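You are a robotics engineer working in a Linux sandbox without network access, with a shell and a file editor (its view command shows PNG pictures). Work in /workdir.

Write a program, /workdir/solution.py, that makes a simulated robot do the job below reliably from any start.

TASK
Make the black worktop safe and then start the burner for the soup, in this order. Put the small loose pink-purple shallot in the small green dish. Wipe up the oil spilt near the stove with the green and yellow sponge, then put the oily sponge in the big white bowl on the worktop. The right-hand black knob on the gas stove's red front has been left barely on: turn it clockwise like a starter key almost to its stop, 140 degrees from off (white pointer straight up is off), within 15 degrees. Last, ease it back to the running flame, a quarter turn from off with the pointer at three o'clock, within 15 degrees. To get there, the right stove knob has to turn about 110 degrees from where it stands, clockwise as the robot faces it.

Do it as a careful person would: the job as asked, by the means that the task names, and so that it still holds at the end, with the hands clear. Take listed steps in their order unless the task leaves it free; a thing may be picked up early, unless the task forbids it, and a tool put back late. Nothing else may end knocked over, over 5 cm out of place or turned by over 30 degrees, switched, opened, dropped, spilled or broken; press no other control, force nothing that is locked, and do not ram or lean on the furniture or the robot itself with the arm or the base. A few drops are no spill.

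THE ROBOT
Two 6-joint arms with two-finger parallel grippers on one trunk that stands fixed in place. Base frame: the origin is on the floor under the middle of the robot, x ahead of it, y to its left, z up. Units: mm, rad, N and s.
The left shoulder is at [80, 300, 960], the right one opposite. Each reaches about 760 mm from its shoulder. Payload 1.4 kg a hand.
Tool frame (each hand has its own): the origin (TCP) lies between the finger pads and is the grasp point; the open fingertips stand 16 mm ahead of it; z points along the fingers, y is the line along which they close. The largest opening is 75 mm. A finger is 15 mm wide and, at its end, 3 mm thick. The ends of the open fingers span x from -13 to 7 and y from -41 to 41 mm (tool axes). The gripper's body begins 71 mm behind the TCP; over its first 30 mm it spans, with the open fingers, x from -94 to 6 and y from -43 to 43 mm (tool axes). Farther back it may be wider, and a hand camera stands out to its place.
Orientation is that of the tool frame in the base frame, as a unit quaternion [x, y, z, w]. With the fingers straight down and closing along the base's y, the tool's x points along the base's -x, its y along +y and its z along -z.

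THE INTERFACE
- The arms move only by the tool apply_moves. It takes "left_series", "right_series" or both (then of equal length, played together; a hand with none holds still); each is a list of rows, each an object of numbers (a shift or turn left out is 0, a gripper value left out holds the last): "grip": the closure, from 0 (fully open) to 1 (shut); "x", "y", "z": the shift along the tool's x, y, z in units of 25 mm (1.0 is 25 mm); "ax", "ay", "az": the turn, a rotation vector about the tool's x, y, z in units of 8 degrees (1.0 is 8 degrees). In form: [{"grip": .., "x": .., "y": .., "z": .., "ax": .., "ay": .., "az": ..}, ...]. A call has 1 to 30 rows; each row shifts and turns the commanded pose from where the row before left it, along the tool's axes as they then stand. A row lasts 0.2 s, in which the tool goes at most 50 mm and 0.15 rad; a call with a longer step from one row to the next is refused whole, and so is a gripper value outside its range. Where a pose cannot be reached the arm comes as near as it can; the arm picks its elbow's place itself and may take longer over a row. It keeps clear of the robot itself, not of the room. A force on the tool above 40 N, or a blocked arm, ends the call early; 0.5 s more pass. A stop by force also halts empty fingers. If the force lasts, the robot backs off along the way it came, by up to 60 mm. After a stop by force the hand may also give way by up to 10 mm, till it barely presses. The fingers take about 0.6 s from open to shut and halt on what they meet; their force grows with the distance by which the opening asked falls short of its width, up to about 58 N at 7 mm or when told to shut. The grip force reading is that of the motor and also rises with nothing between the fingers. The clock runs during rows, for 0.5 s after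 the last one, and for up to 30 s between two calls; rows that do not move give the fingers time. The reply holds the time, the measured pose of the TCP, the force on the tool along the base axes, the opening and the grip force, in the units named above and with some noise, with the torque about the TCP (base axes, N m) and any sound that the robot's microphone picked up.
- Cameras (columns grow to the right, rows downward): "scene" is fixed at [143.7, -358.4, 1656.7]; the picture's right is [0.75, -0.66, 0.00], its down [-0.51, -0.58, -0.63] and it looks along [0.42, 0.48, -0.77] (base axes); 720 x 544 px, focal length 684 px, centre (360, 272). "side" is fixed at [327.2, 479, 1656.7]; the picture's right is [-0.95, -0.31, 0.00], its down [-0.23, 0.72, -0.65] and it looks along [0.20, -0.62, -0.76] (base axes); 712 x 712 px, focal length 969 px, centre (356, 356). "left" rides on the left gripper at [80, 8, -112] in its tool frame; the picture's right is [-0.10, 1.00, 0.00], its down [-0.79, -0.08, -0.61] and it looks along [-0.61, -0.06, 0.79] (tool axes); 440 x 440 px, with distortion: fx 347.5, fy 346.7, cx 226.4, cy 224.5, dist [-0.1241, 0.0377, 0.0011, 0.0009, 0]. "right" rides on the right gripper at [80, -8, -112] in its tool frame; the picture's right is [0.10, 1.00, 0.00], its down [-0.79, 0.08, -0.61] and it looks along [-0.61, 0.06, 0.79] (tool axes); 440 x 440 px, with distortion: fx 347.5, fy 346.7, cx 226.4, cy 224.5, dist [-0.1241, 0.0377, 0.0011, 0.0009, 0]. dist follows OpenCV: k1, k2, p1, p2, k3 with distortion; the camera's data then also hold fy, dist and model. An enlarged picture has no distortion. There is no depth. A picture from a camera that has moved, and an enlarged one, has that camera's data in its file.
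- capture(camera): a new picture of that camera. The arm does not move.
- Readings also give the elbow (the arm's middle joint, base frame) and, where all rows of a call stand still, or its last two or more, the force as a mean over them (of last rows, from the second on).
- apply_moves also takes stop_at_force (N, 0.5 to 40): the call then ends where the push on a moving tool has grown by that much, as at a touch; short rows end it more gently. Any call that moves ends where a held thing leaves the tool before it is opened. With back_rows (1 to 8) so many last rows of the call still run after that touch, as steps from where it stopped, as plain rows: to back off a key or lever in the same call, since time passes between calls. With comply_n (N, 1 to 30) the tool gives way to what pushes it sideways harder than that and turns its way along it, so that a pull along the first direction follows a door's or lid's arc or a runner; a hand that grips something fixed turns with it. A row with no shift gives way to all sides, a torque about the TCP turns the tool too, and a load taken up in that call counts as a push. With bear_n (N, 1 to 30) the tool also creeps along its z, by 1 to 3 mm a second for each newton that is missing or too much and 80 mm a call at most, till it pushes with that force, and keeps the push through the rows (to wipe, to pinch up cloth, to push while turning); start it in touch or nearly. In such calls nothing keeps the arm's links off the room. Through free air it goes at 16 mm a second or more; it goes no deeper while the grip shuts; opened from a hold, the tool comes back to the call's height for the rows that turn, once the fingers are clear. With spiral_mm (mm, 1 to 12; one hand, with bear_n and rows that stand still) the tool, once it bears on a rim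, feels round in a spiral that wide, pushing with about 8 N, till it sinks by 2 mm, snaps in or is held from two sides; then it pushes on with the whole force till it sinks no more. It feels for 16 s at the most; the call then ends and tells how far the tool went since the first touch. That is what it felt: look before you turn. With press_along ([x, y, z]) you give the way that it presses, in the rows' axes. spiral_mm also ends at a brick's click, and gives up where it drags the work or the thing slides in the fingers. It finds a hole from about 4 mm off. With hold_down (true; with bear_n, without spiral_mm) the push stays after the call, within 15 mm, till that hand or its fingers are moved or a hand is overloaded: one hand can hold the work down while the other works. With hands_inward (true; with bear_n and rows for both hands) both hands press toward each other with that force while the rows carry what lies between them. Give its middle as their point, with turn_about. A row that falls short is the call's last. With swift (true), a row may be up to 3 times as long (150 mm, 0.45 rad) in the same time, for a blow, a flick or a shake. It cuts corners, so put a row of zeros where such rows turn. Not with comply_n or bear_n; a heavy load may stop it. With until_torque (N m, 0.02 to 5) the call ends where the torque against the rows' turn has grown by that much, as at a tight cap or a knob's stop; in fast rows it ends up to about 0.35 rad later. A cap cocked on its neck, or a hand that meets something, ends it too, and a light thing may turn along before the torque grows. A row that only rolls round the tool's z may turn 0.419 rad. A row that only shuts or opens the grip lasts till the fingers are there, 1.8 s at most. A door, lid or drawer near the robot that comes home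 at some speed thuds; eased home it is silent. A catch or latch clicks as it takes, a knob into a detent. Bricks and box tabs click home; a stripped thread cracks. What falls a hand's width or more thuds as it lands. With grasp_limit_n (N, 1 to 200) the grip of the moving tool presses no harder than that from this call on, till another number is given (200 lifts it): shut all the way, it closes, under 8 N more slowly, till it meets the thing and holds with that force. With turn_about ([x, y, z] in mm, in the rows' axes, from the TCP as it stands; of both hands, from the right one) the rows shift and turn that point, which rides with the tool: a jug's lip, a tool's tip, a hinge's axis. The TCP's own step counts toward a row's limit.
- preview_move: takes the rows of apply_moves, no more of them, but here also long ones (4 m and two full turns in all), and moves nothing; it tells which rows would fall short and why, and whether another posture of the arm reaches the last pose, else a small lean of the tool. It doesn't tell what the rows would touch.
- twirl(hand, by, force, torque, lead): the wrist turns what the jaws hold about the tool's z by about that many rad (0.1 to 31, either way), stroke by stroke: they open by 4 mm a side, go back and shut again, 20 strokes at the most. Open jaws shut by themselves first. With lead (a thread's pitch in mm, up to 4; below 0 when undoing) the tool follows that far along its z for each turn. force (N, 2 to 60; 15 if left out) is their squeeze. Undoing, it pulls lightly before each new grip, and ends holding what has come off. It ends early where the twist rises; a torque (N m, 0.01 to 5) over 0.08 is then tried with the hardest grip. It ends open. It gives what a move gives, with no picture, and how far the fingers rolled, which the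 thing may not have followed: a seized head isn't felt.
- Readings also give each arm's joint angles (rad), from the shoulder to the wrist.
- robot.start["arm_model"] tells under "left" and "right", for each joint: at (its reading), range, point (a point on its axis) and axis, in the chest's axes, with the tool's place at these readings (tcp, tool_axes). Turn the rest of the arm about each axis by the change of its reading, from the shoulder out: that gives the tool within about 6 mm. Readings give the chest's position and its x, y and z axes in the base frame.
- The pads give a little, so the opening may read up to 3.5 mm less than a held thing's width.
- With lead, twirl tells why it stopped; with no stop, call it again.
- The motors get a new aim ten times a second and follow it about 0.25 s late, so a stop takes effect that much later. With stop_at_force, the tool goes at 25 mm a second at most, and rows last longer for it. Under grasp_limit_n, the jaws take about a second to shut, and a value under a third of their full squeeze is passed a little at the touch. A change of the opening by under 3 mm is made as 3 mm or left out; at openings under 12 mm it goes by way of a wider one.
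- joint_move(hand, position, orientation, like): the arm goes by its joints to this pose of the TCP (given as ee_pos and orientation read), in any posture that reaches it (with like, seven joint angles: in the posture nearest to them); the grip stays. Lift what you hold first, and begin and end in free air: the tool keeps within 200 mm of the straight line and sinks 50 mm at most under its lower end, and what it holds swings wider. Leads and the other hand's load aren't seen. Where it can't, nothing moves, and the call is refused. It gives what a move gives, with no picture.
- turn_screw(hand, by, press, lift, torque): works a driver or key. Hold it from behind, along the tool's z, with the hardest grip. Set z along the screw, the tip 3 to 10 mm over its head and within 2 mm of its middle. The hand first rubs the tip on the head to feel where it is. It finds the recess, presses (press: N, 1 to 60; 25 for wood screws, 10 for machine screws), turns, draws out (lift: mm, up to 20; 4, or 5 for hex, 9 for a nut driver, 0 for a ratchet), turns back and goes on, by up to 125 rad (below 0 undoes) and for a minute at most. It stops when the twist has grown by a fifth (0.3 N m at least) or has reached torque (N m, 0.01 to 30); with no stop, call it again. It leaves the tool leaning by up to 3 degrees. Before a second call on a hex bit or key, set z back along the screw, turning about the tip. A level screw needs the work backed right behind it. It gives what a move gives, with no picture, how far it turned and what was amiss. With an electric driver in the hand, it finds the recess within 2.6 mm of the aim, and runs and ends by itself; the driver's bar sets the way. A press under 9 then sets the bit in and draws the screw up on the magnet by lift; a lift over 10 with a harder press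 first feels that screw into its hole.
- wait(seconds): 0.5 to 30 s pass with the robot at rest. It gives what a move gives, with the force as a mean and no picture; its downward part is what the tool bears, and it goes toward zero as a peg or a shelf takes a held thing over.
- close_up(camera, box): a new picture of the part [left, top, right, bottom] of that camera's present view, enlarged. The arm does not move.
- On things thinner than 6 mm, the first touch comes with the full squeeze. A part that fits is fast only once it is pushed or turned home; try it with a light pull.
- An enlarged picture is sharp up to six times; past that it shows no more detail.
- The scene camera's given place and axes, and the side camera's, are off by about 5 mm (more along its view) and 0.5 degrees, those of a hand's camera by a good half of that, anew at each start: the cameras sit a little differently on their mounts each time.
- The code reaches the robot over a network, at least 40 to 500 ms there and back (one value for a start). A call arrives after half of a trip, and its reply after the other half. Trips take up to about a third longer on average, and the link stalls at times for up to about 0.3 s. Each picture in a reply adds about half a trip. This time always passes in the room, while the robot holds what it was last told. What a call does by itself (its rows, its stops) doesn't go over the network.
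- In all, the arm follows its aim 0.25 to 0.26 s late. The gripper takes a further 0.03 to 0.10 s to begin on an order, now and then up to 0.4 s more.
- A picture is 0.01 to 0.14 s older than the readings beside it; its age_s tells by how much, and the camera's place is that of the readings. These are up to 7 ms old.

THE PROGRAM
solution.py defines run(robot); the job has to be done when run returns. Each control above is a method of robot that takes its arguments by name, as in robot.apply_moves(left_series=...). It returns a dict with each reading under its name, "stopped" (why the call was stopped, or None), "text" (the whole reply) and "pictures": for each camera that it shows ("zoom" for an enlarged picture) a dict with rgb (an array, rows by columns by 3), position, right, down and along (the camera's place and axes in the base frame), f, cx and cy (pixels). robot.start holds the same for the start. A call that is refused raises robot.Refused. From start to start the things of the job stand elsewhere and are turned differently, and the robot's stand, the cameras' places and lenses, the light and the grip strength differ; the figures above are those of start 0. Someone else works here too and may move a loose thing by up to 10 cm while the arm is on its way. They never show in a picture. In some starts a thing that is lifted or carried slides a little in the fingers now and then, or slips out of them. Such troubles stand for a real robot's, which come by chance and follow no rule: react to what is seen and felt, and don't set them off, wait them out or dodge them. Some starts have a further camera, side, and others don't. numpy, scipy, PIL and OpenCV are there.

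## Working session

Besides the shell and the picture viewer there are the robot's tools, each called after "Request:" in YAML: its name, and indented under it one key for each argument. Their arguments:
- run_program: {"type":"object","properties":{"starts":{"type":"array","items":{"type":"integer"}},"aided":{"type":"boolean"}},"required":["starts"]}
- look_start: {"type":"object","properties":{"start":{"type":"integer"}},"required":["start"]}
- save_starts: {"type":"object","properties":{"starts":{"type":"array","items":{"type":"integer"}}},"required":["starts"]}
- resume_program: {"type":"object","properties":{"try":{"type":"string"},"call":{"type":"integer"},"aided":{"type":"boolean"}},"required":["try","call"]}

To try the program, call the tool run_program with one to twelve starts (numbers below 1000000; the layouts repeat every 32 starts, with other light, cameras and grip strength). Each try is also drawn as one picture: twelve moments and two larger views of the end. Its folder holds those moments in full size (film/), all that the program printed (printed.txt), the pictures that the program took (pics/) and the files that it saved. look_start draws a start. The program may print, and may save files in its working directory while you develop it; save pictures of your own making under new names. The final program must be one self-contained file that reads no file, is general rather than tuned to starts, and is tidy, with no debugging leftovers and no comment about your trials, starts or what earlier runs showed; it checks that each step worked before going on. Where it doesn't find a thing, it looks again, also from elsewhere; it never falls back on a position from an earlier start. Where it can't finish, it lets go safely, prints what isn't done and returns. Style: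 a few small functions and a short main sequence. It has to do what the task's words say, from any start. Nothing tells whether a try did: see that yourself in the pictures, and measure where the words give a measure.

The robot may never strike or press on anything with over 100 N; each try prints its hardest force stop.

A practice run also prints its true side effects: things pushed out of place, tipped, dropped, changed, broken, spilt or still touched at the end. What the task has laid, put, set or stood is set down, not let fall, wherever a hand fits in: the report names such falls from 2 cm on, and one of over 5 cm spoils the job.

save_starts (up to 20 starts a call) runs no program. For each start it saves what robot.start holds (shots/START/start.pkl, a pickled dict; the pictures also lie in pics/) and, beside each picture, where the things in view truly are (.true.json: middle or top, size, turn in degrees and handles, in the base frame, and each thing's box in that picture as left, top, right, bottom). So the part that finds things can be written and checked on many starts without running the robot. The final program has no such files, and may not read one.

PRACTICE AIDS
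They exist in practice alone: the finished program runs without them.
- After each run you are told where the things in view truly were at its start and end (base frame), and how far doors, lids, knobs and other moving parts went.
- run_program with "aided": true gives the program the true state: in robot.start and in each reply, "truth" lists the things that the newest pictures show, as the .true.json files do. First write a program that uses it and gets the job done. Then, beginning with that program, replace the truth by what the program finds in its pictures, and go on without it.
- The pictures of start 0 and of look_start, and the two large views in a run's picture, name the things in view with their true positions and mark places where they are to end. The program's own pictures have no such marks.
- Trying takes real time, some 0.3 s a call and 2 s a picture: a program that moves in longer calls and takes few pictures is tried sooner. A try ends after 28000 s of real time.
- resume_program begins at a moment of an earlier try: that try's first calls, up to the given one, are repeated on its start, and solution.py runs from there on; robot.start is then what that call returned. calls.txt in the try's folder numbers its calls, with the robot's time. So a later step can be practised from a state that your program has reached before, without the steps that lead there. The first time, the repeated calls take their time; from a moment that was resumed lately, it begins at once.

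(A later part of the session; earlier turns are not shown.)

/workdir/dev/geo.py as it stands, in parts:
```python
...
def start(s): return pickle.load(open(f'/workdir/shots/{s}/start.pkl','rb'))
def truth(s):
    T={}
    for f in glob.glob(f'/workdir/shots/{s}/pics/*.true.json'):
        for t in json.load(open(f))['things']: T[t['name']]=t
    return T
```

View /workdir/dev/m1.png

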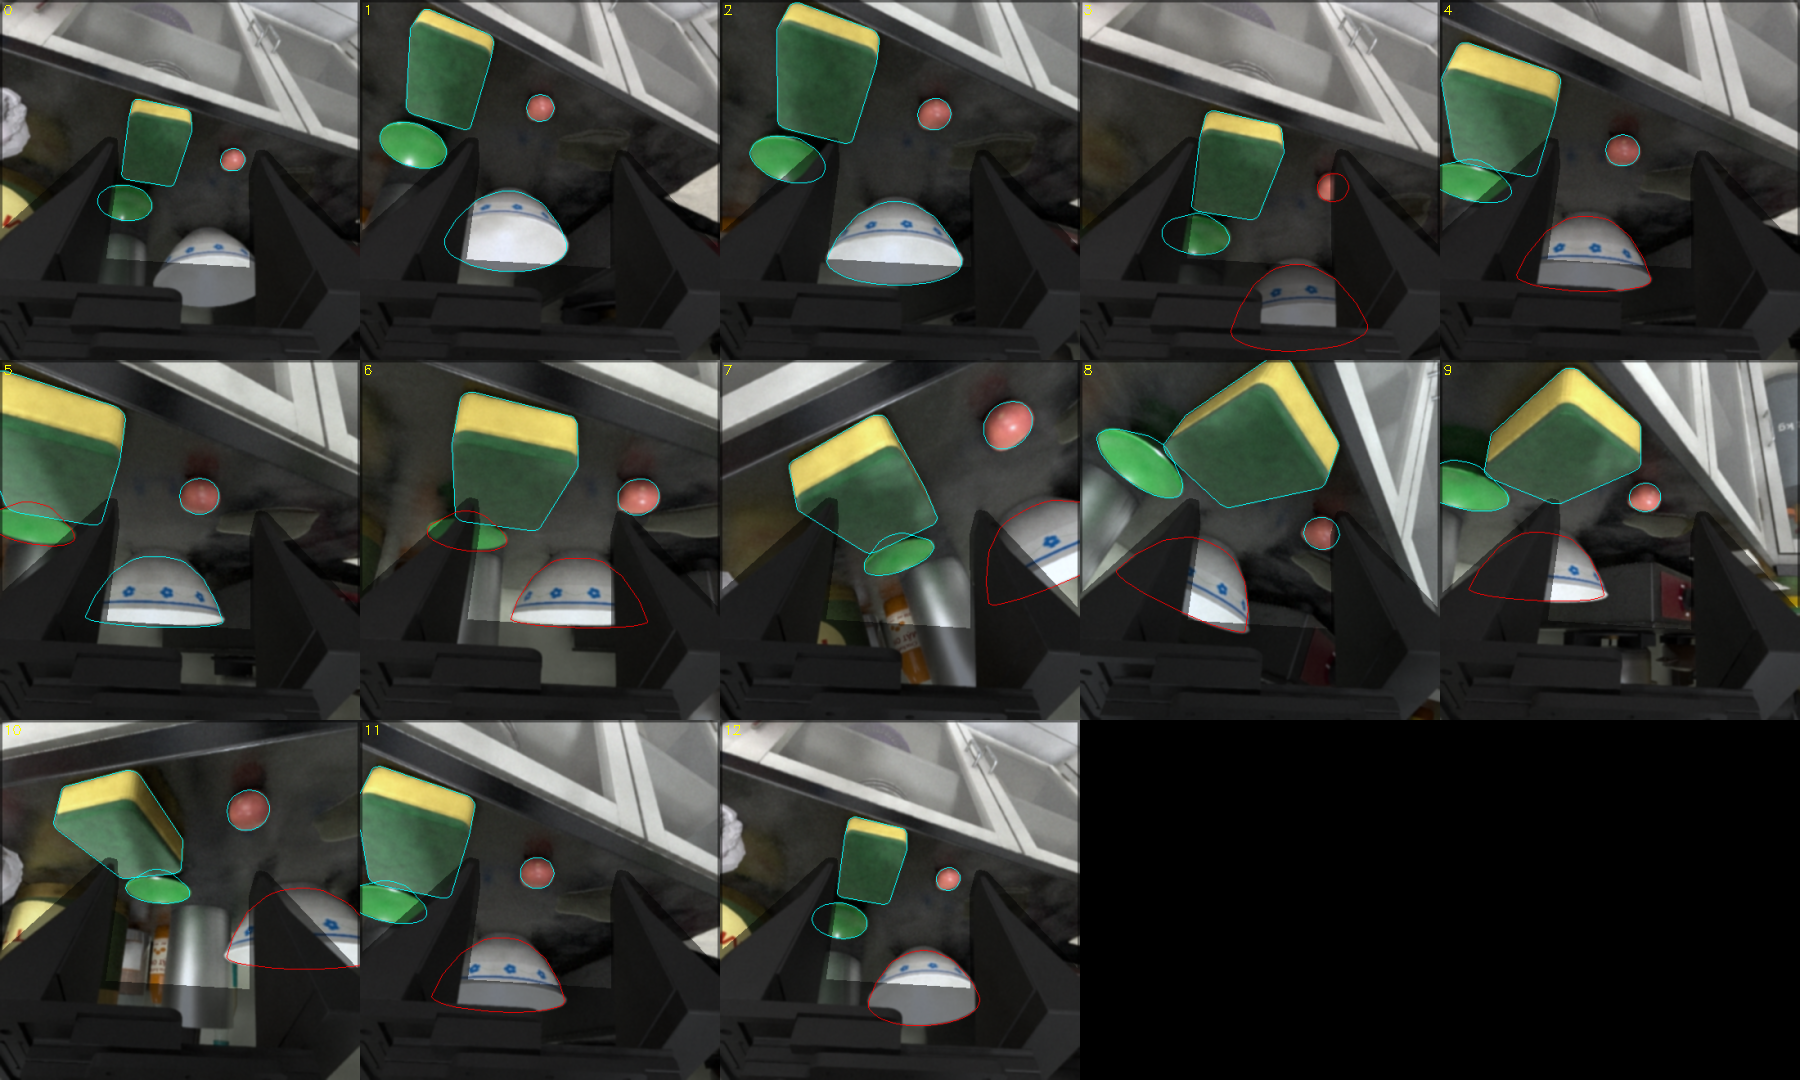

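```bash
cd /workdir && ls -la . dev runs && cat dev/p1_vision.py
```

```text
.:
total 32
drwxr-xr-x  7 agent agent 4096 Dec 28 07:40 .
drwxr-xr-x 22 root  root  4096 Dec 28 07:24 ..
drwxr-xr-x  2 agent agent 4096 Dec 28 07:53 dev
drwxr-xr-x  2 agent agent 4096 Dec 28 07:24 pics
drwxr-xr-x  7 agent agent 4096 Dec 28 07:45 runs
drwxr-xr-x 42 agent agent 4096 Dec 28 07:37 shots
-rw-r--r--  1 agent agent 3950 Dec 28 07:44 solution.py
drwxr-xr-x  3 agent agent 4096 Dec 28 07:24 start0

dev:
total 4196
drwxr-xr-x 2 agent agent    4096 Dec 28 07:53 .
drwxr-xr-x 7 agent agent    4096 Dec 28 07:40 ..
-rw-r--r-- 1 agent agent    3791 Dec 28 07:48 calib.py
-rw-r--r-- 1 agent agent    1269 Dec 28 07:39 e1.py
-rw-r--r-- 1 agent agent     966 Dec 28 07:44 e2.py
-rw-r--r-- 1 agent agent    2777 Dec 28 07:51 fing.py
-rw-r--r-- 1 agent agent    1014 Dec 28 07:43 geo.py
-rw-r--r-- 1 agent agent    2984 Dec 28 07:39 lib0.py
-rw-r--r-- 1 agent agent 2039765 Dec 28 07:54 m1.png
-rw-r--r-- 1 agent agent 2188545 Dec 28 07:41 m2.png
-rw-r--r-- 1 agent agent     834 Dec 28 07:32 mont.py
-rw-r--r-- 1 agent agent   14623 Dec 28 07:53 p1_vision.py
-rw-r--r-- 1 agent agent     926 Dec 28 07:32 summ.py
-rw-r--r-- 1 agent agent     738 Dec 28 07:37 summ2.py
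-rw-r--r-- 1 agent agent    1233 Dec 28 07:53 tv.py

runs:
total 28
drwxr-xr-x 7 agent agent 4096 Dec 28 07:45 .
drwxr-xr-x 7 agent agent 4096 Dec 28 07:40 ..
drwxr-xr-x 4 agent agent 4096 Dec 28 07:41 003_start0
drwxr-xr-x 4 agent agent 4096 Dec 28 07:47 004_start0
drwxr-xr-x 4 agent agent 4096 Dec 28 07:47 004_start1
drwxr-xr-x 4 agent agent 4096 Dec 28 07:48 004_start10
drwxr-xr-x 4 agent agent 4096 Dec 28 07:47 004_start20
"""Shallot into the dish, oil wiped up, sponge into the bowl, burner started.

Lengths are in mm, angles in degrees, places in the base frame.  The arms read their own
pose a few degrees wrong, so each hand keeps a Kalman filter over that error and over the
places of the things that its camera sees, and it steers by the filtered values.
"""
from collections import namedtuple
from itertools import product

import cv2
import numpy as np
from scipy.ndimage import map_coordinates
from scipy.optimize import least_squares
from scipy.spatial.transform import Rotation

WORKTOP = 820.0
OPEN = 75.0
UP = np.array([0.0, 0.0, 1.0])


class Trouble(Exception):
    """A step cannot be finished."""


# ---------------------------------------------------------------- geometry

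def turn(vector):
    return Rotation.from_rotvec(np.radians(vector)).as_matrix()


def turn_between(start, end):
    """The rotation vector, in the axes of start, that takes it to end."""
    return np.degrees(Rotation.from_matrix(start.T @ end).as_rotvec())


def lean(heading, tilt, roll=0.0, cant=0.0):
    """Tool axes with the fingers tilted from straight down toward a compass heading."""
    return (turn([0, 0, heading]) @ turn([cant, 0, 0]) @ turn([0, 180 - tilt, 0])
            @ turn([0, 0, roll]))


def rings(profile, count=32):
    """Points on a body of revolution about z, from its (radius, height) pairs."""
    a = np.linspace(0, 2 * np.pi, count, endpoint=False)
    return np.vstack([np.c_[r * np.cos(a), r * np.sin(a), np.full(count, z)] for r, z in profile])


def block(length, width, radius, heights):
    """Points on an upright block with rounded corners."""
    corners = rings([(radius, z) for z in heights], 24) @ turn([0, 0, 7.5])
    return corners + np.sign(corners) * [length / 2 - radius, width / 2 - radius, 0]


def outside(points, polygon):
    """How far 2D points lie outside the convex hull of a polygon (negative inside)."""
    hull = polygon[cv2.convexHull(polygon.astype(np.float32), returnPoints=False)[:, 0]]
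    normals = (np.roll(hull, -1, 0) - hull)[:, ::-1] * [1, -1]
    normals /= np.linalg.norm(normals, axis=1, keepdims=True) + 1e-9
    return (points @ normals.T - (hull * normals).sum(1)).max(1)


def fingers(opening):
    """Corner points of the two fingers, in the tool frame."""
    h = opening / 2
    one = np.array([[7, h, 16], [7, h + 3, 16], [-7, h, 15], [-7, h + 3, 15],
                    [7, h, -62], [7, h + 27, -62], [-62, h, -62], [-62, h + 27, -62]])
    return [one, one * [1, -1, 1]]


# ---------------------------------------------------------------- pictures

class View:
    """A hand camera's picture, undistorted and white-balanced, and where it was taken."""

    def __init__(self, picture, position, axes, opening, mount):
        self.tool = position, axes
        self.lens = np.array([[picture['f'], 0, picture['cx']],
                              [0, picture['fy'], picture['cy']], [0, 0, 1]])
        self.eye = (picture['position'] - position) @ axes + mount
        self.eye_axes = axes.T @ np.c_[picture['right'], picture['down'], picture['along']]
        rgb = cv2.undistort(picture['rgb'], self.lens, np.array(picture['dist'], float))
        self.shape = rgb.shape[:2]
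        body = np.array(list(product((-94, 8), (-70, 70), (-58, -75))))
        self.blind = np.any([self.fill(self.pixels(part), 4) for part in fingers(opening) + [body]], 0)
        self.blind[:3] = self.blind[-3:] = self.blind[:, :3] = self.blind[:, -3:] = True
        grey = np.median(rgb[self.fill(self.pixels(body), 0)], 0) + 1
        self.rgb = cv2.GaussianBlur((rgb * (grey.mean() / grey)).astype(np.float32), (0, 0), 0.8)

    def pixels(self, points):
        """Where points of the tool frame lie in the picture."""
        seen = (points - self.eye) @ self.eye_axes @ self.lens.T
        return seen[..., :2] / np.maximum(seen[..., 2:], 5.0)

    def placed(self, error):
        """The tool's true position and axes, given the error of its reading."""
        return self.tool[0] + error[3:6], turn(error[:3]) @ self.tool[1]

    def project(self, points, error):
        position, axes = self.placed(error)
        return self.pixels((points - position) @ axes)

    def ray(self, pixel, error):
        position, axes = self.placed(error)
        direction = axes @ self.eye_axes @ np.linalg.solve(self.lens, [*pixel, 1])
        return position + axes @ self.eye, direction / np.linalg.norm(direction)

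    def on_level(self, pixel, height, error):
        """The point at this height that a pixel shows."""
        origin, direction = self.ray(pixel, error)
        return origin + direction * (height - origin[2]) / min(direction[2], -1e-3)

    def fill(self, pixels, grow):
        mask = np.zeros(self.shape, np.uint8)
        hull = cv2.convexHull(np.clip(np.round(pixels), -9999, 9999).astype(np.int32))
        cv2.fillConvexPoly(mask, hull, 1)
        return widen(mask, grow)


def widen(mask, by):
    disc = cv2.getStructuringElement(cv2.MORPH_ELLIPSE, (2 * by + 1, 2 * by + 1))
    return cv2.dilate(mask.astype(np.uint8), disc) > 0


def find_mount(view):
    """How far the camera sits off its given place, from the open fingers' outline."""
    z, t = np.linspace(-22, 12, 14), np.linspace(3, 50, 16)
    edges = [np.c_[0.73 * z - 16.9, 0 * z + 37.5, z],
             np.c_[0 * t + 6.5, 40.1 + 0.043 * t + 0.0046 * t * t, 16 - t],
             np.array([[6.5, y, 13.5] for y in (38.2, 39.0, 39.8)])]
    edges += [edge * [1, -1, 1] for edge in edges]
    along = np.vstack([np.gradient(view.pixels(edge), axis=0) for edge in edges])
    along /= np.linalg.norm(along, axis=1, keepdims=True)
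    slopes = np.gradient(cv2.GaussianBlur(np.log(view.rgb.mean(2) + 10), (0, 0), 0.9))
    best = np.zeros(3)
    for step, count in ((1.0, 9), (0.3, 3)):
        offsets = best + step * np.array(list(product(range(-count, count + 1), repeat=3)))
        where = view.pixels(np.vstack(edges) - offsets[:, None]).T[::-1]
        down, right = (map_coordinates(slope, where, order=1).T for slope in slopes)
        contrast = np.sqrt(abs(down * along[:, 0] - right * along[:, 1])).sum(1)
        best = offsets[np.argmax(contrast - 0.02 * (offsets ** 2).sum(1))]
    return best


def strong(score, floor):
    """Where a colour score stands out, with the border at half of its local peak."""
    return score > np.maximum(floor, 0.5 * cv2.dilate(score, np.ones((7, 7))))


def pink(rgb):
    r, g, b = cv2.split(rgb)
    return strong(r - g, np.maximum(22, 0.15 * r)) & (abs(g - b) < 0.7 * (r - g))


def green(rgb):
    r, g, b = cv2.split(rgb)
    return strong(g - r, np.maximum(11, 0.13 * g)) & (g > b)


def yellow(rgb):
    r, g, b = cv2.split(rgb)
    return strong(np.minimum(r, g) - b, np.maximum(32, 0.2 * g)) & (r < 1.35 * g)


def spongy(rgb):
    both = (green(rgb) | yellow(rgb)).astype(np.uint8)
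    return cv2.morphologyEx(both, cv2.MORPH_CLOSE, np.ones((5, 5))) > 0


def white(rgb):
    bright = strong(rgb.min(2) - 40, 35).astype(np.uint8)
    bright &= rgb.max(2) < 1.3 * rgb.min(2)
    return cv2.morphologyEx(bright, cv2.MORPH_CLOSE, np.ones((7, 7))) > 0


# A thing's outline points (origin under its middle), its colour, the turns in which it
# looks different, and by how many mm its true outline may differ from the points.
Shape = namedtuple('Shape', 'points colour turns slack')
SHAPES = {
    'sponge': Shape(np.vstack([block(96, 66, 8, (1, 30)), block(93, 63, 7, (32,))]),
                    spongy, range(0, 180, 10), 0.6),
    'dish': Shape(rings([(38, 22), (37, 19), (18, 1)]), green, (0,), 0.8),
    'shallot': Shape(rings([(15 * np.cos(a), 13 + 13 * np.sin(a))
                            for a in np.linspace(-1.4, 1.4, 11)], 20), pink, (0,), 1.5),
    'bowl': Shape(rings([(89.5, 85), (82, 60), (64, 28), (42, 8)], 48), white, (0,), 2.0),
}


def posed(name, place):
    """A thing's outline points at a place (x, y, z, turn)."""
    return SHAPES[name].points @ turn([0, 0, place[3]]).T + place[:3]


def on_worktop(place):
    """Whether a place is one where the robot could work."""
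    return 440 < place[0] < 900 and abs(place[1]) < 430


def overlap(view, mask, hidden, pixels):
    """How well an outline matches a colour mask: 1 if full inside and empty around."""
    inside = view.fill(pixels, 0)
    seen, rim = inside & ~hidden, widen(inside, 7) & ~widen(inside, 2) & ~hidden
    whole = cv2.contourArea(cv2.convexHull(pixels.astype(np.float32)))
    if seen.sum() < max(0.55 * whole, 60) or not rim.any():
        return 0.0
    return mask[seen].mean() - mask[rim].mean()


def fit_outline(view, name, border, place, error):
    """Shift and turn a thing on the worktop till its outline lies on the border points."""
    def misfit(v):
        return outside(border, view.project(posed(name, place + np.insert(v, 2, 0)), error))
    change = np.zeros(3)
    for scale in (8, 2):
        change = least_squares(lambda v: np.r_[misfit(v), v / 100], change, loss='cauchy',
                               f_scale=scale, max_nfev=15).x
    return place + np.insert(change, 2, 0)


def border_of(mask, hidden):
    """Up to 150 points on the border of a mask, but none where the view is cut off."""
    lines = cv2.findContours(mask.astype(np.uint8), cv2.RETR_EXTERNAL, cv2.CHAIN_APPROX_NONE)[0]
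    points = np.vstack([line[:, 0] for line in lines])
    points = points[~widen(hidden, 2)[points[:, 1], points[:, 0]]]
    return points[::len(points) // 150 + 1].astype(float)


def detect(view, name, hidden, error, guess):
    """Find a thing on the worktop.  Returns (place, border points), or None."""
    shape = SHAPES[name]
    mask = shape.colour(view.rgb) & ~hidden
    count, labels, stats, middles = cv2.connectedComponentsWithStats(mask.astype(np.uint8))
    half, best = shape.points[:, 2].max() / 2, (0.6, None)
    for i in range(1, count):
        first = np.r_[view.on_level(middles[i], WORKTOP + half, error)[:2], WORKTOP, 0]
        if stats[i, cv2.CC_STAT_AREA] < 100 or not on_worktop(first):
            continue
        size = view.fill(view.project(posed(name, first), error), 0).sum()
        border = border_of(labels == i, hidden)
        if stats[i, cv2.CC_STAT_AREA] < 0.3 * size or len(border) < 20:
            continue
        starts = [first + [0, 0, 0, angle] for angle in shape.turns[::6]]
        for start in starts + ([] if guess is None else [guess]):
            place = fit_outline(view, name, border, start, error)
            pixels = view.project(posed(name, place), error)
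            score = overlap(view, labels == i, hidden, pixels)
            if score > best[0] and on_worktop(place):
                best = score, (place, border)
    return best[1]


# ---------------------------------------------------------------- what a hand believes

class Belief:
    """Kalman filter over a hand's pose error (turn, shift) and the places of things."""

    def __init__(self):
        self.mean = np.zeros(6)
        self.cov = np.diag([3.0, 3.0, 3.0, 1.0, 1.0, 6.0]) ** 2
        self.slots = {}
        self.tool = None

    @property
    def error(self):
        return self.mean[:6]

    def place(self, name):
        return self.mean[self.slots[name]].copy() if name in self.slots else None

    def reset(self, name, place, spread):
        """Forget all about a thing but a rough place."""
        if name not in self.slots:
            self.slots[name] = len(self.mean) + np.arange(4)
            self.mean, self.cov = np.pad(self.mean, (0, 4)), np.pad(self.cov, (0, 4))
        slot = self.slots[name]
        self.mean[slot], self.cov[slot], self.cov[:, slot] = place, 0, 0
        self.cov[slot, slot] = np.square(spread)

    def drift(self, position, axes):
        """Let the pose error grow less certain with the change of posture."""
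        if self.tool is not None:
            way = np.linalg.norm(position - self.tool[0])
            angle = np.linalg.norm(turn_between(self.tool[1], axes))
            spread = [0.15 + 0.002 * way + 0.015 * angle] * 3 + [0.3 + 0.012 * way + 0.04 * angle] * 3
            self.cov[:6, :6] += np.diag(spread) ** 2
        self.tool = position, axes

    def update(self, name, misfit, start, limit=np.inf):
        """Take in a measurement, misfit(error, place), unless it is too surprising."""
        slot = np.r_[0:6, self.slots[name]]
        mean, cov = self.mean[slot], self.cov[np.ix_(slot, slot)]
        root = np.linalg.cholesky(cov)

        def residuals(v):
            state = mean + root @ v
            return np.r_[misfit(state[:6], state[6:]), v]
        fit = least_squares(residuals, np.linalg.solve(root, np.r_[mean[:6], start] - mean),
                            max_nfev=30)
        if fit.x @ fit.x > limit:
            return False
        gain = self.cov[:, slot] @ np.linalg.inv(cov)
        narrowed = root @ np.linalg.inv(fit.jac.T @ fit.jac) @ root.T
        self.mean += gain @ root @ fit.x
        self.cov += gain @ (narrowed - cov) @ gain.T
        return True


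def softened(misfit, noise):
    """Outline errors as about a dozen independent measurements that outliers cannot sway."""
    return np.sign(misfit) * np.sqrt(4 * np.log1p((misfit / noise) ** 2 / 4) * 12 / len(misfit))


def sight(belief, view, name, hidden):
    """Update the belief with one thing in a view.  Returns whether it was seen."""
    known = belief.place(name)
    found = detect(view, name, hidden, belief.error, known)
    if found is None:
        return False
    place, border = found
    pixels = view.project(posed(name, place), belief.error)
    border = border[abs(outside(border, pixels)) < 4 + 0.08 * np.ptp(pixels, axis=0).max()]
    if len(border) < 20:
        return False
    noise = 0.5 + SHAPES[name].slack * view.lens[0, 0] / np.linalg.norm(place[:3] - view.ray((0, 0), belief.error)[0])

    def misfit(error, where):
        return softened(outside(border, view.project(posed(name, where), error)) + 0.5, noise)
    if known is not None:
        place[3] = known[3] + (place[3] - known[3] + 90) % 180 - 90
    if known is None or not belief.update(name, misfit, place, limit=25):
        belief.reset(name, place, (60, 60, 0.3, 30))
        belief.update(name, misfit, place)
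    return True


def sight_all(belief, view, names, hidden):
    """Update the belief with the named things.  Returns the names of those seen."""
    seen = []
    belief.drift(*view.tool)
    for name in names:
        if sight(belief, view, name, hidden):
            seen.append(name)
            hidden = hidden | view.fill(view.project(posed(name, belief.place(name)), belief.error), 3)
    return seen
```

```bash
cd /workdir && cat dev/lib0.py dev/tv.py dev/mont.py dev/geo.py; nproc; free -g
```

```text
import numpy as np, cv2, pickle, time
from scipy.spatial.transform import Rotation as Rot

def tool_R(heading, tilt, roll=0.0):
    """degrees: heading of lean, tilt from vertical, roll about the fingers"""
    down = np.diag([-1.0, 1.0, -1.0])
    return (Rot.from_euler('z', heading, degrees=True).as_matrix() @ Rot.from_euler('y', -tilt, degrees=True).as_matrix()
            @ down @ Rot.from_euler('z', roll, degrees=True).as_matrix())

def project(pic, P):
    d = np.atleast_2d(P) - pic['position']
    z = d @ pic['along']; x = d @ pic['right'] / z; y = d @ pic['down'] / z
    if 'dist' in pic and pic['dist'] is not None:
        k1,k2,p1,p2,k3 = pic['dist']; r2 = x*x+y*y; g = 1+k1*r2+k2*r2*r2+k3*r2**3
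        x, y = x*g+2*p1*x*y+p2*(r2+2*x*x), y*g+p1*(r2+2*y*y)+2*p2*x*y
    return np.stack([pic['f']*x+pic['cx'], pic.get('fy',pic['f'])*y+pic['cy']], -1)

class Bot:
    def __init__(s, robot):
        s.r = robot; s.last = robot.start; s.log=[]
        s.cmd = {h: s.pose(h) for h in ('left','right')}
    def pose(s, h):
        return np.array(s.last[h+'_ee_pos'], float), Rot.from_quat(s.last[h+'_orientation']).as_matrix()
    def rows(s, h, p, R, step=30.0, ang=0.12, n=None):
        p0, R0 = s.cmd[h]
        w = Rot.from_matrix(R0.T @ R).as_rotvec()
        n = n or int(max(1, np.ceil(np.linalg.norm(p-p0)/step), np.ceil(np.linalg.norm(w)/ang)))
        out=[]; Rk=R0
        for k in range(n):
            d = Rk.T @ (p-p0)/n/25; a = np.degrees(w/n)/8
            out.append(dict(x=d[0],y=d[1],z=d[2],ax=a[0],ay=a[1],az=a[2]))
            Rk = Rk @ Rot.from_rotvec(w/n).as_matrix()
        return [{k: float(v) for k,v in r.items()} for r in out]
    def go(s, h, p, R, grip=None, hold=0, step=30.0, ang=0.12, **kw):
        p=np.array(p,float)
        rows = s.rows(h,p,R,step,ang) + [{'x':0.0} for _ in range(hold)]
        if grip is not None: rows[0]['grip']=grip
        for i in range(0,len(rows),30):
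            s.last = s.r.apply_moves(**{h+'_series': rows[i:i+30]}, **kw)
            if s.last['stopped']: break
        s.cmd[h]=(p,R)
        q,Q=s.pose(h)
        print('go',h,np.round(p),'err',np.round(q-p,1),'rot',np.round(np.degrees(Rot.from_matrix(Q@R.T).as_rotvec()),1),'F',s.last[h+'_ft_force'],'w',s.last[h+'_grip_width'],'q',s.last[h+'_joint angles'],'stop',s.last['stopped'],list(s.last.get('pictures',{})))
        if s.last['stopped']: s.cmd[h]=(q,Q)
        return s.last
    def snap(s, cam, tag, box=None):
        t=time.time()
        r = s.r.capture(camera=cam) if box is None else s.r.close_up(camera=cam, box=[float(b) for b in box])
        pic = r['pictures'].get(cam if box is None else 'zoom')
        s.log.append((tag, cam, pic, {k:v for k,v in s.last.items() if k!='pictures'}, r.get('truth')))
        print('snap',tag,cam,list(r['pictures']),pic['rgb'].shape, 'f',pic['f'],round(time.time()-t,1), [k for k in r if k!='pictures'][:6])
        return pic
    def save(s):
        pickle.dump(s.log, open('log.pkl','wb'))
import sys,time; sys.path.insert(0,'/workdir/dev')
from p1_vision import *
import geo,pickle; from mont import mont
def mkview(pic,last,h,mount): return View(pic,np.array(last[h+'_ee_pos']),Rotation.from_quat(last[h+'_orientation']).as_matrix(),last[h+'_grip_width'],mount)
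for run in sys.argv[1:]:
    L=pickle.load(open(run+'/log.pkl','rb')); s=int(run.split('start')[1]); T=geo.truth(s%32); st=geo.start(s)
    mount=find_mount(mkview(st['pictures']['right'],st,'right',0)); print(run,mount)
    B=Belief(); ims=[]
    for tag,cam,pic,last,tr in L:
        t0=time.time(); v=mkview(pic,last,cam,mount); seen=sight_all(B,v,list(SHAPES),v.blind)
        print(tag,np.round(B.error,1),' '.join(f"{n}{'*' if n in seen else ''}{np.round(B.place(n)[:2]-T[m]['centre'][:2],1)}" for n,m in (('sponge','sponge'),('dish','sauce dish'),('shallot','shallot'),('bowl','noodle bowl')) if n in B.slots),round(time.time()-t0,1))
        o=np.clip(v.rgb[...,::-1],0,255).astype(np.uint8).copy(); o[v.blind]//=2
        for n in B.slots: cv2.polylines(o,[cv2.convexHull(np.round(v.project(posed(n,B.place(n)),B.error)).astype(np.int32))],True,(255,255,0) if n in seen else (0,0,255))
        ims.append(o)
    mont(ims,'/workdir/dev/m1.png',5,360)
import sys, cv2, numpy as np
def mont(files, out, cols=2, w=None, labels=None):
    ims=[cv2.imread(f) if isinstance(f,str) else f for f in files]
    if w: ims=[cv2.resize(i,(w,int(i.shape[0]*w/i.shape[1])),interpolation=cv2.INTER_AREA if w<i.shape[1] else cv2.INTER_CUBIC) for i in ims]
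    H=max(i.shape[0] for i in ims); W=max(i.shape[1] for i in ims)
    rows=(len(ims)+cols-1)//cols
    o=np.zeros((rows*H,cols*W,3),np.uint8)
    for k,i in enumerate(ims):
        i=i.copy()
        lab=labels[k] if labels else (files[k][-30:] if isinstance(files[k],str) else str(k))
        cv2.putText(i,str(lab),(3,14),0,0.45,(0,255,255),1)
        o[k//cols*H:k//cols*H+i.shape[0],k%cols*W:k%cols*W+i.shape[1]]=i
    cv2.imwrite(out,o)
if __name__=='__main__':
    mont(sys.argv[4:],sys.argv[1],int(sys.argv[2]),int(sys.argv[3]) or None)
import numpy as np, cv2, pickle, json, glob
def project(pic, P):
    d = np.atleast_2d(P) - pic['position']
    z = d @ pic['along']; x = d @ pic['right'] / z; y = d @ pic['down'] / z
    if pic.get('dist') is not None:
        k1,k2,p1,p2,k3 = pic['dist']; r2 = x*x+y*y; g = 1+k1*r2+k2*r2*r2+k3*r2**3
        x, y = x*g+2*p1*x*y+p2*(r2+2*x*x), y*g+p1*(r2+2*y*y)+2*p2*x*y
    return np.stack([pic['f']*x+pic['cx'], pic.get('fy',pic['f'])*y+pic['cy']], -1)
def ortho(pic, z=820, x0=440, x1=900, y0=-480, y1=400, s=1.0):
    X,Y=np.meshgrid(np.arange(x1,x0,-s),np.arange(y1,y0,-s),indexing='ij')
    uv=project(pic,np.stack([X.ravel(),Y.ravel(),np.full(X.size,z)],1)).reshape(*X.shape,2).astype(np.float32)
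    return cv2.remap(pic['rgb'],uv[...,0],uv[...,1],cv2.INTER_LINEAR)
def start(s): return pickle.load(open(f'/workdir/shots/{s}/start.pkl','rb'))
def truth(s):
    T={}
    for f in glob.glob(f'/workdir/shots/{s}/pics/*.true.json'):
        for t in json.load(open(f))['things']: T[t['name']]=t
    return T
2
               total        used        free      shared  buff/cache   available
Mem:               3           0           3           0           0           3
Swap:              0           0           0
```

View /workdir/dev/m1.png

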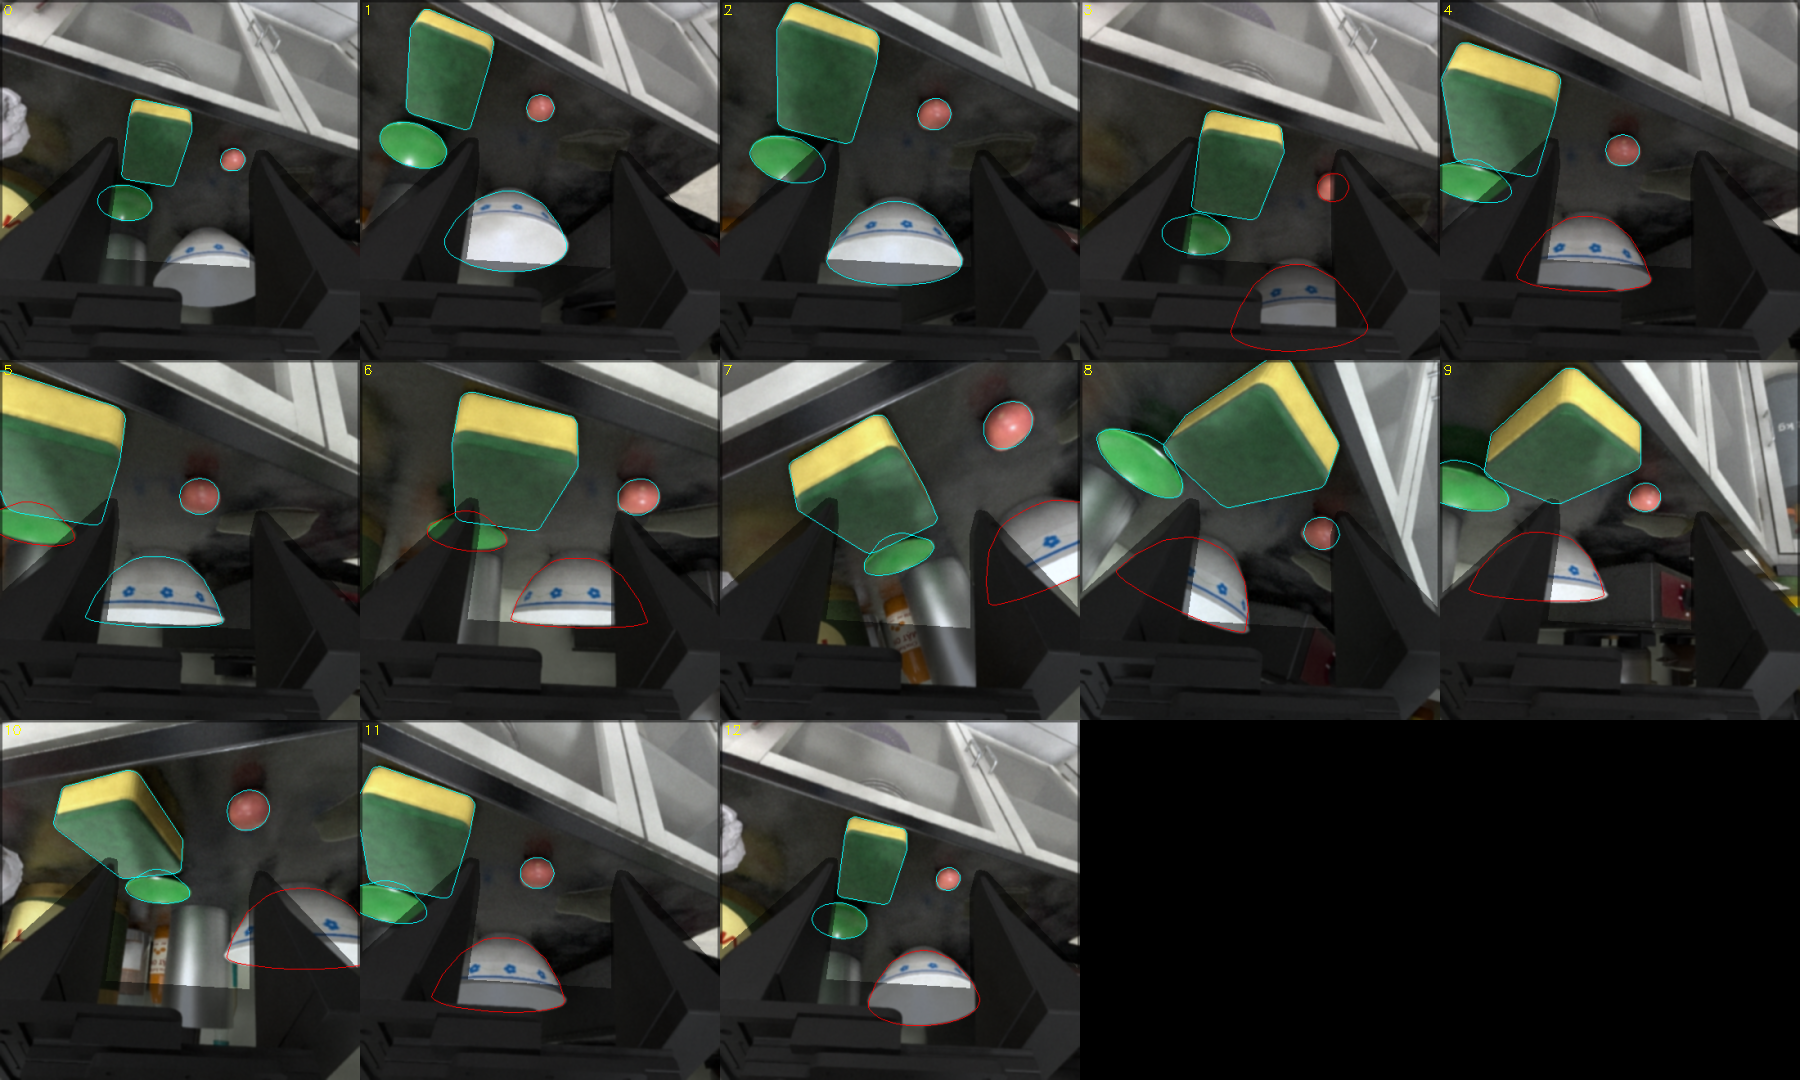

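View /workdir/start0/pics/000_scene.png

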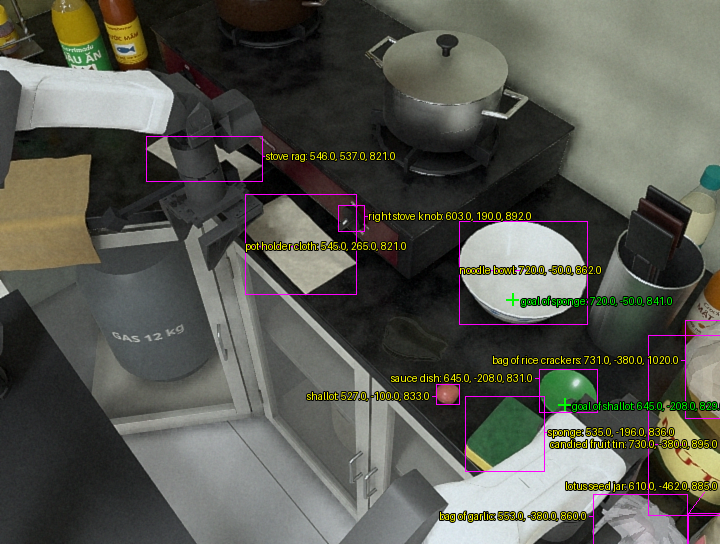

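```bash
cd /workdir && cat dev/e1.py dev/e2.py dev/summ2.py; python3 - <<'E'
import sys; sys.path.insert(0,'dev')
import geo, numpy as np, json
T=geo.truth(0)
for k,v in T.items(): print(k, {a:b for a,b in v.items() if a not in('box','name')})
st=geo.start(0); print(st['arm_model']['right'])
E
```

```text
def run(robot):
    b = Bot(robot)
    print(robot.start.get('truth'))
    st = robot.start['pictures']
    for cam in ('scene','side'):
        for tag,P,r in (('knob',[603,190,892],50),('oil',[570,0,820],110),('grip',[400,-300,960],190)):
            u = project(st[cam], np.array(P,float))[0]; h = r*st[cam]['f']/np.linalg.norm(P-st[cam]['position'])
            try: b.snap(cam, tag, [u[0]-h,u[1]-h,u[0]+h,u[1]+h])
            except Exception as e: print(tag, e)
    r=b.go('right',[400,-250,1020],tool_R(0,0)); print(r['text'])
    b.go('right',[440,-130,1020],tool_R(24,15)); b.snap('right','over')
    b.go('right',[500,-60,1000],tool_R(28,15)); b.snap('right','over2'); b.snap('right','over2z',[110,0,330,220])
    b.go('right',[400,-250,1020],tool_R(0,0))
    b.go('left',[400,250,1000],tool_R(0,0))
    b.go('left',[480,200,980],tool_R(-14,30)); b.snap('left','k0')
    b.go('left',[470,190,920],tool_R(0,75,0)); b.snap('left','k1'); b.snap('scene','k1'); b.snap('side','k1')
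    b.go('left',[470,190,920],tool_R(0,80,80)); b.snap('left','k2'); b.snap('scene','k2'); b.snap('side','k2')
    b.go('left',[550,190,905],tool_R(0,80,80)); b.snap('left','k3'); b.snap('scene','k3'); b.snap('side','k3')
    b.go('left',[470,190,920],tool_R(0,80,80))
    b.save()
def run(robot):
    b = Bot(robot)
    h='right'
    b.go(h,[400,-250,980],tool_R(8,10))
    for i in range(3):
        b.last=robot.apply_moves(right_series=[{'x':0.0}]*2); print('  zero',b.last['right_ee_pos'],b.last['right_ft_force'])
    for d in ([2,0,0],[2,0,0],[2,0,0],[2,0,0],[-2,0,0],[-2,0,0],[-2,0,0],[-2,0,0],[0,2,0],[0,2,0],[0,2,0],[0,-2,0],[0,-2,0],[0,-2,0],[0,-2,0],[0,0,2],[0,0,2],[0,0,2],[0,0,-2],[0,0,-2],[0,0,-2],[0,0,-2]):
        b.go(h,b.cmd[h][0]+d,b.cmd[h][1],hold=1)
    P=[([420,-200,1000],(15,10,0)),([450,-130,1000],(24,15,0)),([480,-150,960],(20,20,0)),([450,-200,930],(15,10,0)),([450,-130,920],(24,25,0)),
       ([480,-130,900],(22,35,0)),([500,-180,900],(15,35,0)),([500,-180,900],(15,35,40)),([500,-180,910],(15,35,-40)),([480,-200,920],(50,35,0)),([480,-120,920],(-20,35,0)),([450,-130,920],(24,25,0)),([420,-200,1000],(15,10,0))]
    for i,(p,a) in enumerate(P):
        b.go(h,p,tool_R(*a),hold=3); b.snap(h,f'p{i}')
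    b.save()
import pickle, json, glob, os, numpy as np
for s in sorted(int(x) for x in os.listdir('shots')):
    if s<20: continue
    d=pickle.load(open(f'shots/{s}/start.pkl','rb'))
    T={}
    for f in glob.glob(f'shots/{s}/pics/*.true.json'):
        for t in json.load(open(f))['things']: T[t['name']]=t
    cams=' '.join(f"{c}{np.round(d['pictures'][c]['position']).astype(int)}f{int(d['pictures'][c]['f'])}" for c in ('scene','side') if c in d['pictures'])
    print(s,cams,' '.join(f"{n[:6]}{[int(v) for v in T[n]['centre'][:2]] if n in T else None}" for n in ('shallot','sauce dish','sponge','noodle bowl','right stove knob')), T.get('right stove knob',{}).get('now'), round(d['pictures']['left']['f']), round(d['pictures']['right']['f']))
shallot {'centre': [527.0, -100.0, 833.0], 'size': [32.0, 28.0, 26.0], 'yaw': -33.0, 'tilt': 0, 'foot_top_z': [820.0, 846.0]}
sauce dish {'centre': [645.0, -208.0, 831.0], 'size': [76.0, 76.0, 22.0], 'yaw': -10.0, 'tilt': 0, 'foot_top_z': [820.0, 842.0]}
sponge {'centre': [535.0, -196.0, 836.0], 'corners': [[583.0, -221.0, 823.0], [576.0, -162.0, 823.0], [487.0, -171.0, 849.0], [494.0, -230.0, 823.0]], 'top_z': 852.0}
noodle bowl {'centre': [720.0, -50.0, 862.0], 'size': [179.0, 170.0, 85.0], 'yaw': -90.0, 'tilt': 0, 'foot_top_z': [820.0, 905.0]}
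right stove knob {'centre': [603.0, 190.0, 892.0], 'handles': [[595.0, 190.0, 892.0]], 'moves': 'turns', 'axis': [1.0, 0.0, 0.0], 'pivot': [611.0, 190.0, 892.0], 'now': 30.0, 'shut_open': [0.0, 150.0]}
pot holder cloth {'centre': [545.0, 265.0, 821.0], 'corners': [[600.0, 362.0, 821.0], [501.0, 367.0, 821.0], [492.0, 167.0, 821.0], [591.0, 163.0, 822.0]], 'top_z': 824.0, 'own_corners': [[501.0, 367.0, 821.0], [492.0, 167.0, 821.0], [591.0, 163.0, 822.0], [600.0, 362.0, 821.0]], 'lies_open': 1.0}
bag of garlic {'centre': [553.0, -380.0, 860.0], 'size': [100.0, 80.0, 80.0], 'yaw': -90.0, 'tilt': 0, 'foot_top_z': [820.0, 900.0]}
lotus seed jar {'centre': [610.0, -462.0, 885.0], 'size': [80.0, 80.0, 130.0], 'yaw': -71.0, 'tilt': 0, 'foot_top_z': [820.0, 950.0]}
hand cream tube {'centre': [560.0, -530.0, 935.0], 'size': [72.0, 48.0, 230.0], 'yaw': -80.0, 'tilt': 0, 'foot_top_z': [820.0, 1050.0]}
stove rag {'centre': [546.0, 537.0, 821.0], 'corners': [[612.0, 447.0, 822.0], [577.0, 644.0, 821.0], [479.0, 627.0, 821.0], [514.0, 431.0, 821.0]], 'top_z': 823.0, 'own_corners': [[479.0, 627.0, 821.0], [514.0, 431.0, 821.0], [612.0, 447.0, 822.0], [577.0, 644.0, 821.0]], 'lies_open': 1.0}
rice sack {'centre': [290.0, -410.0, 597.0], 'size': [245.0, 103.0, 270.0], 'yaw': -90.0, 'tilt': 0, 'foot_top_z': [462.0, 732.0]}
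fermented tofu jar {'centre': [637.0, -536.0, 870.0], 'size': [68.0, 68.0, 100.0], 'yaw': -90.0, 'tilt': 0, 'foot_top_z': [820.0, 920.0]}
candied fruit tin {'centre': [730.0, -380.0, 895.0], 'size': [170.0, 170.0, 150.0], 'yaw': -80.0, 'tilt': 0, 'foot_top_z': [820.0, 970.0]}
bag of bags {'centre': [449.0, -441.0, 601.0], 'size': [220.0, 85.0, 313.0], 'yaw': -90.0, 'tilt': 0, 'foot_top_z': [445.0, 758.0]}
lime soda can {'centre': [550.0, -630.0, 885.0], 'size': [58.0, 58.0, 130.0], 'yaw': -75.0, 'tilt': 0, 'foot_top_z': [820.0, 950.0]}
bag of rice crackers {'centre': [731.0, -380.0, 1020.0], 'size': [191.0, 159.0, 100.0], 'yaw': -80.0, 'tilt': 0, 'foot_top_z': [970.0, 1070.0]}
{'at': [-0.00454, 0.46775, 0.0, 1.62787, 1.04283, 1.57848, -0.00454], 'range': [[-2.58309, 3.01942], [-1.53589, 2.05949], [0.0, 0.0], [0.03491, 3.05433], [-1.53589, 1.53589], [0.03491, 3.10669], [-2.05949, 2.05949]], 'point': [[60.0, -300.0, -40.9], [80.0, -300.1, 0.0], [80.0, -300.1, 0.0], [199.0, -300.6, 235.6], [441.1, -301.7, 164.8], [480.9, -301.9, 90.9], [441.5, -302.0, 55.5]], 'axis': [[0.0, 0.0, 1.0], [0.0046, 1.0, 0.0], [0.0, 0.0, 0.0], [0.0046, 1.0, 0.0], [0.0046, 1.0, 0.0], [-1.0, 0.0046, -0.0031], [0.0031, -0.0077, -1.0]], 'slides': [False, False, False, False, False, False, False], 'tcp': [397.9, -303.0, -75.6], 'tool_axes': [[-1.0, 0.0, -0.0031], [0.0, 1.0, -0.0077], [0.0031, -0.0077, -1.0]]}
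```

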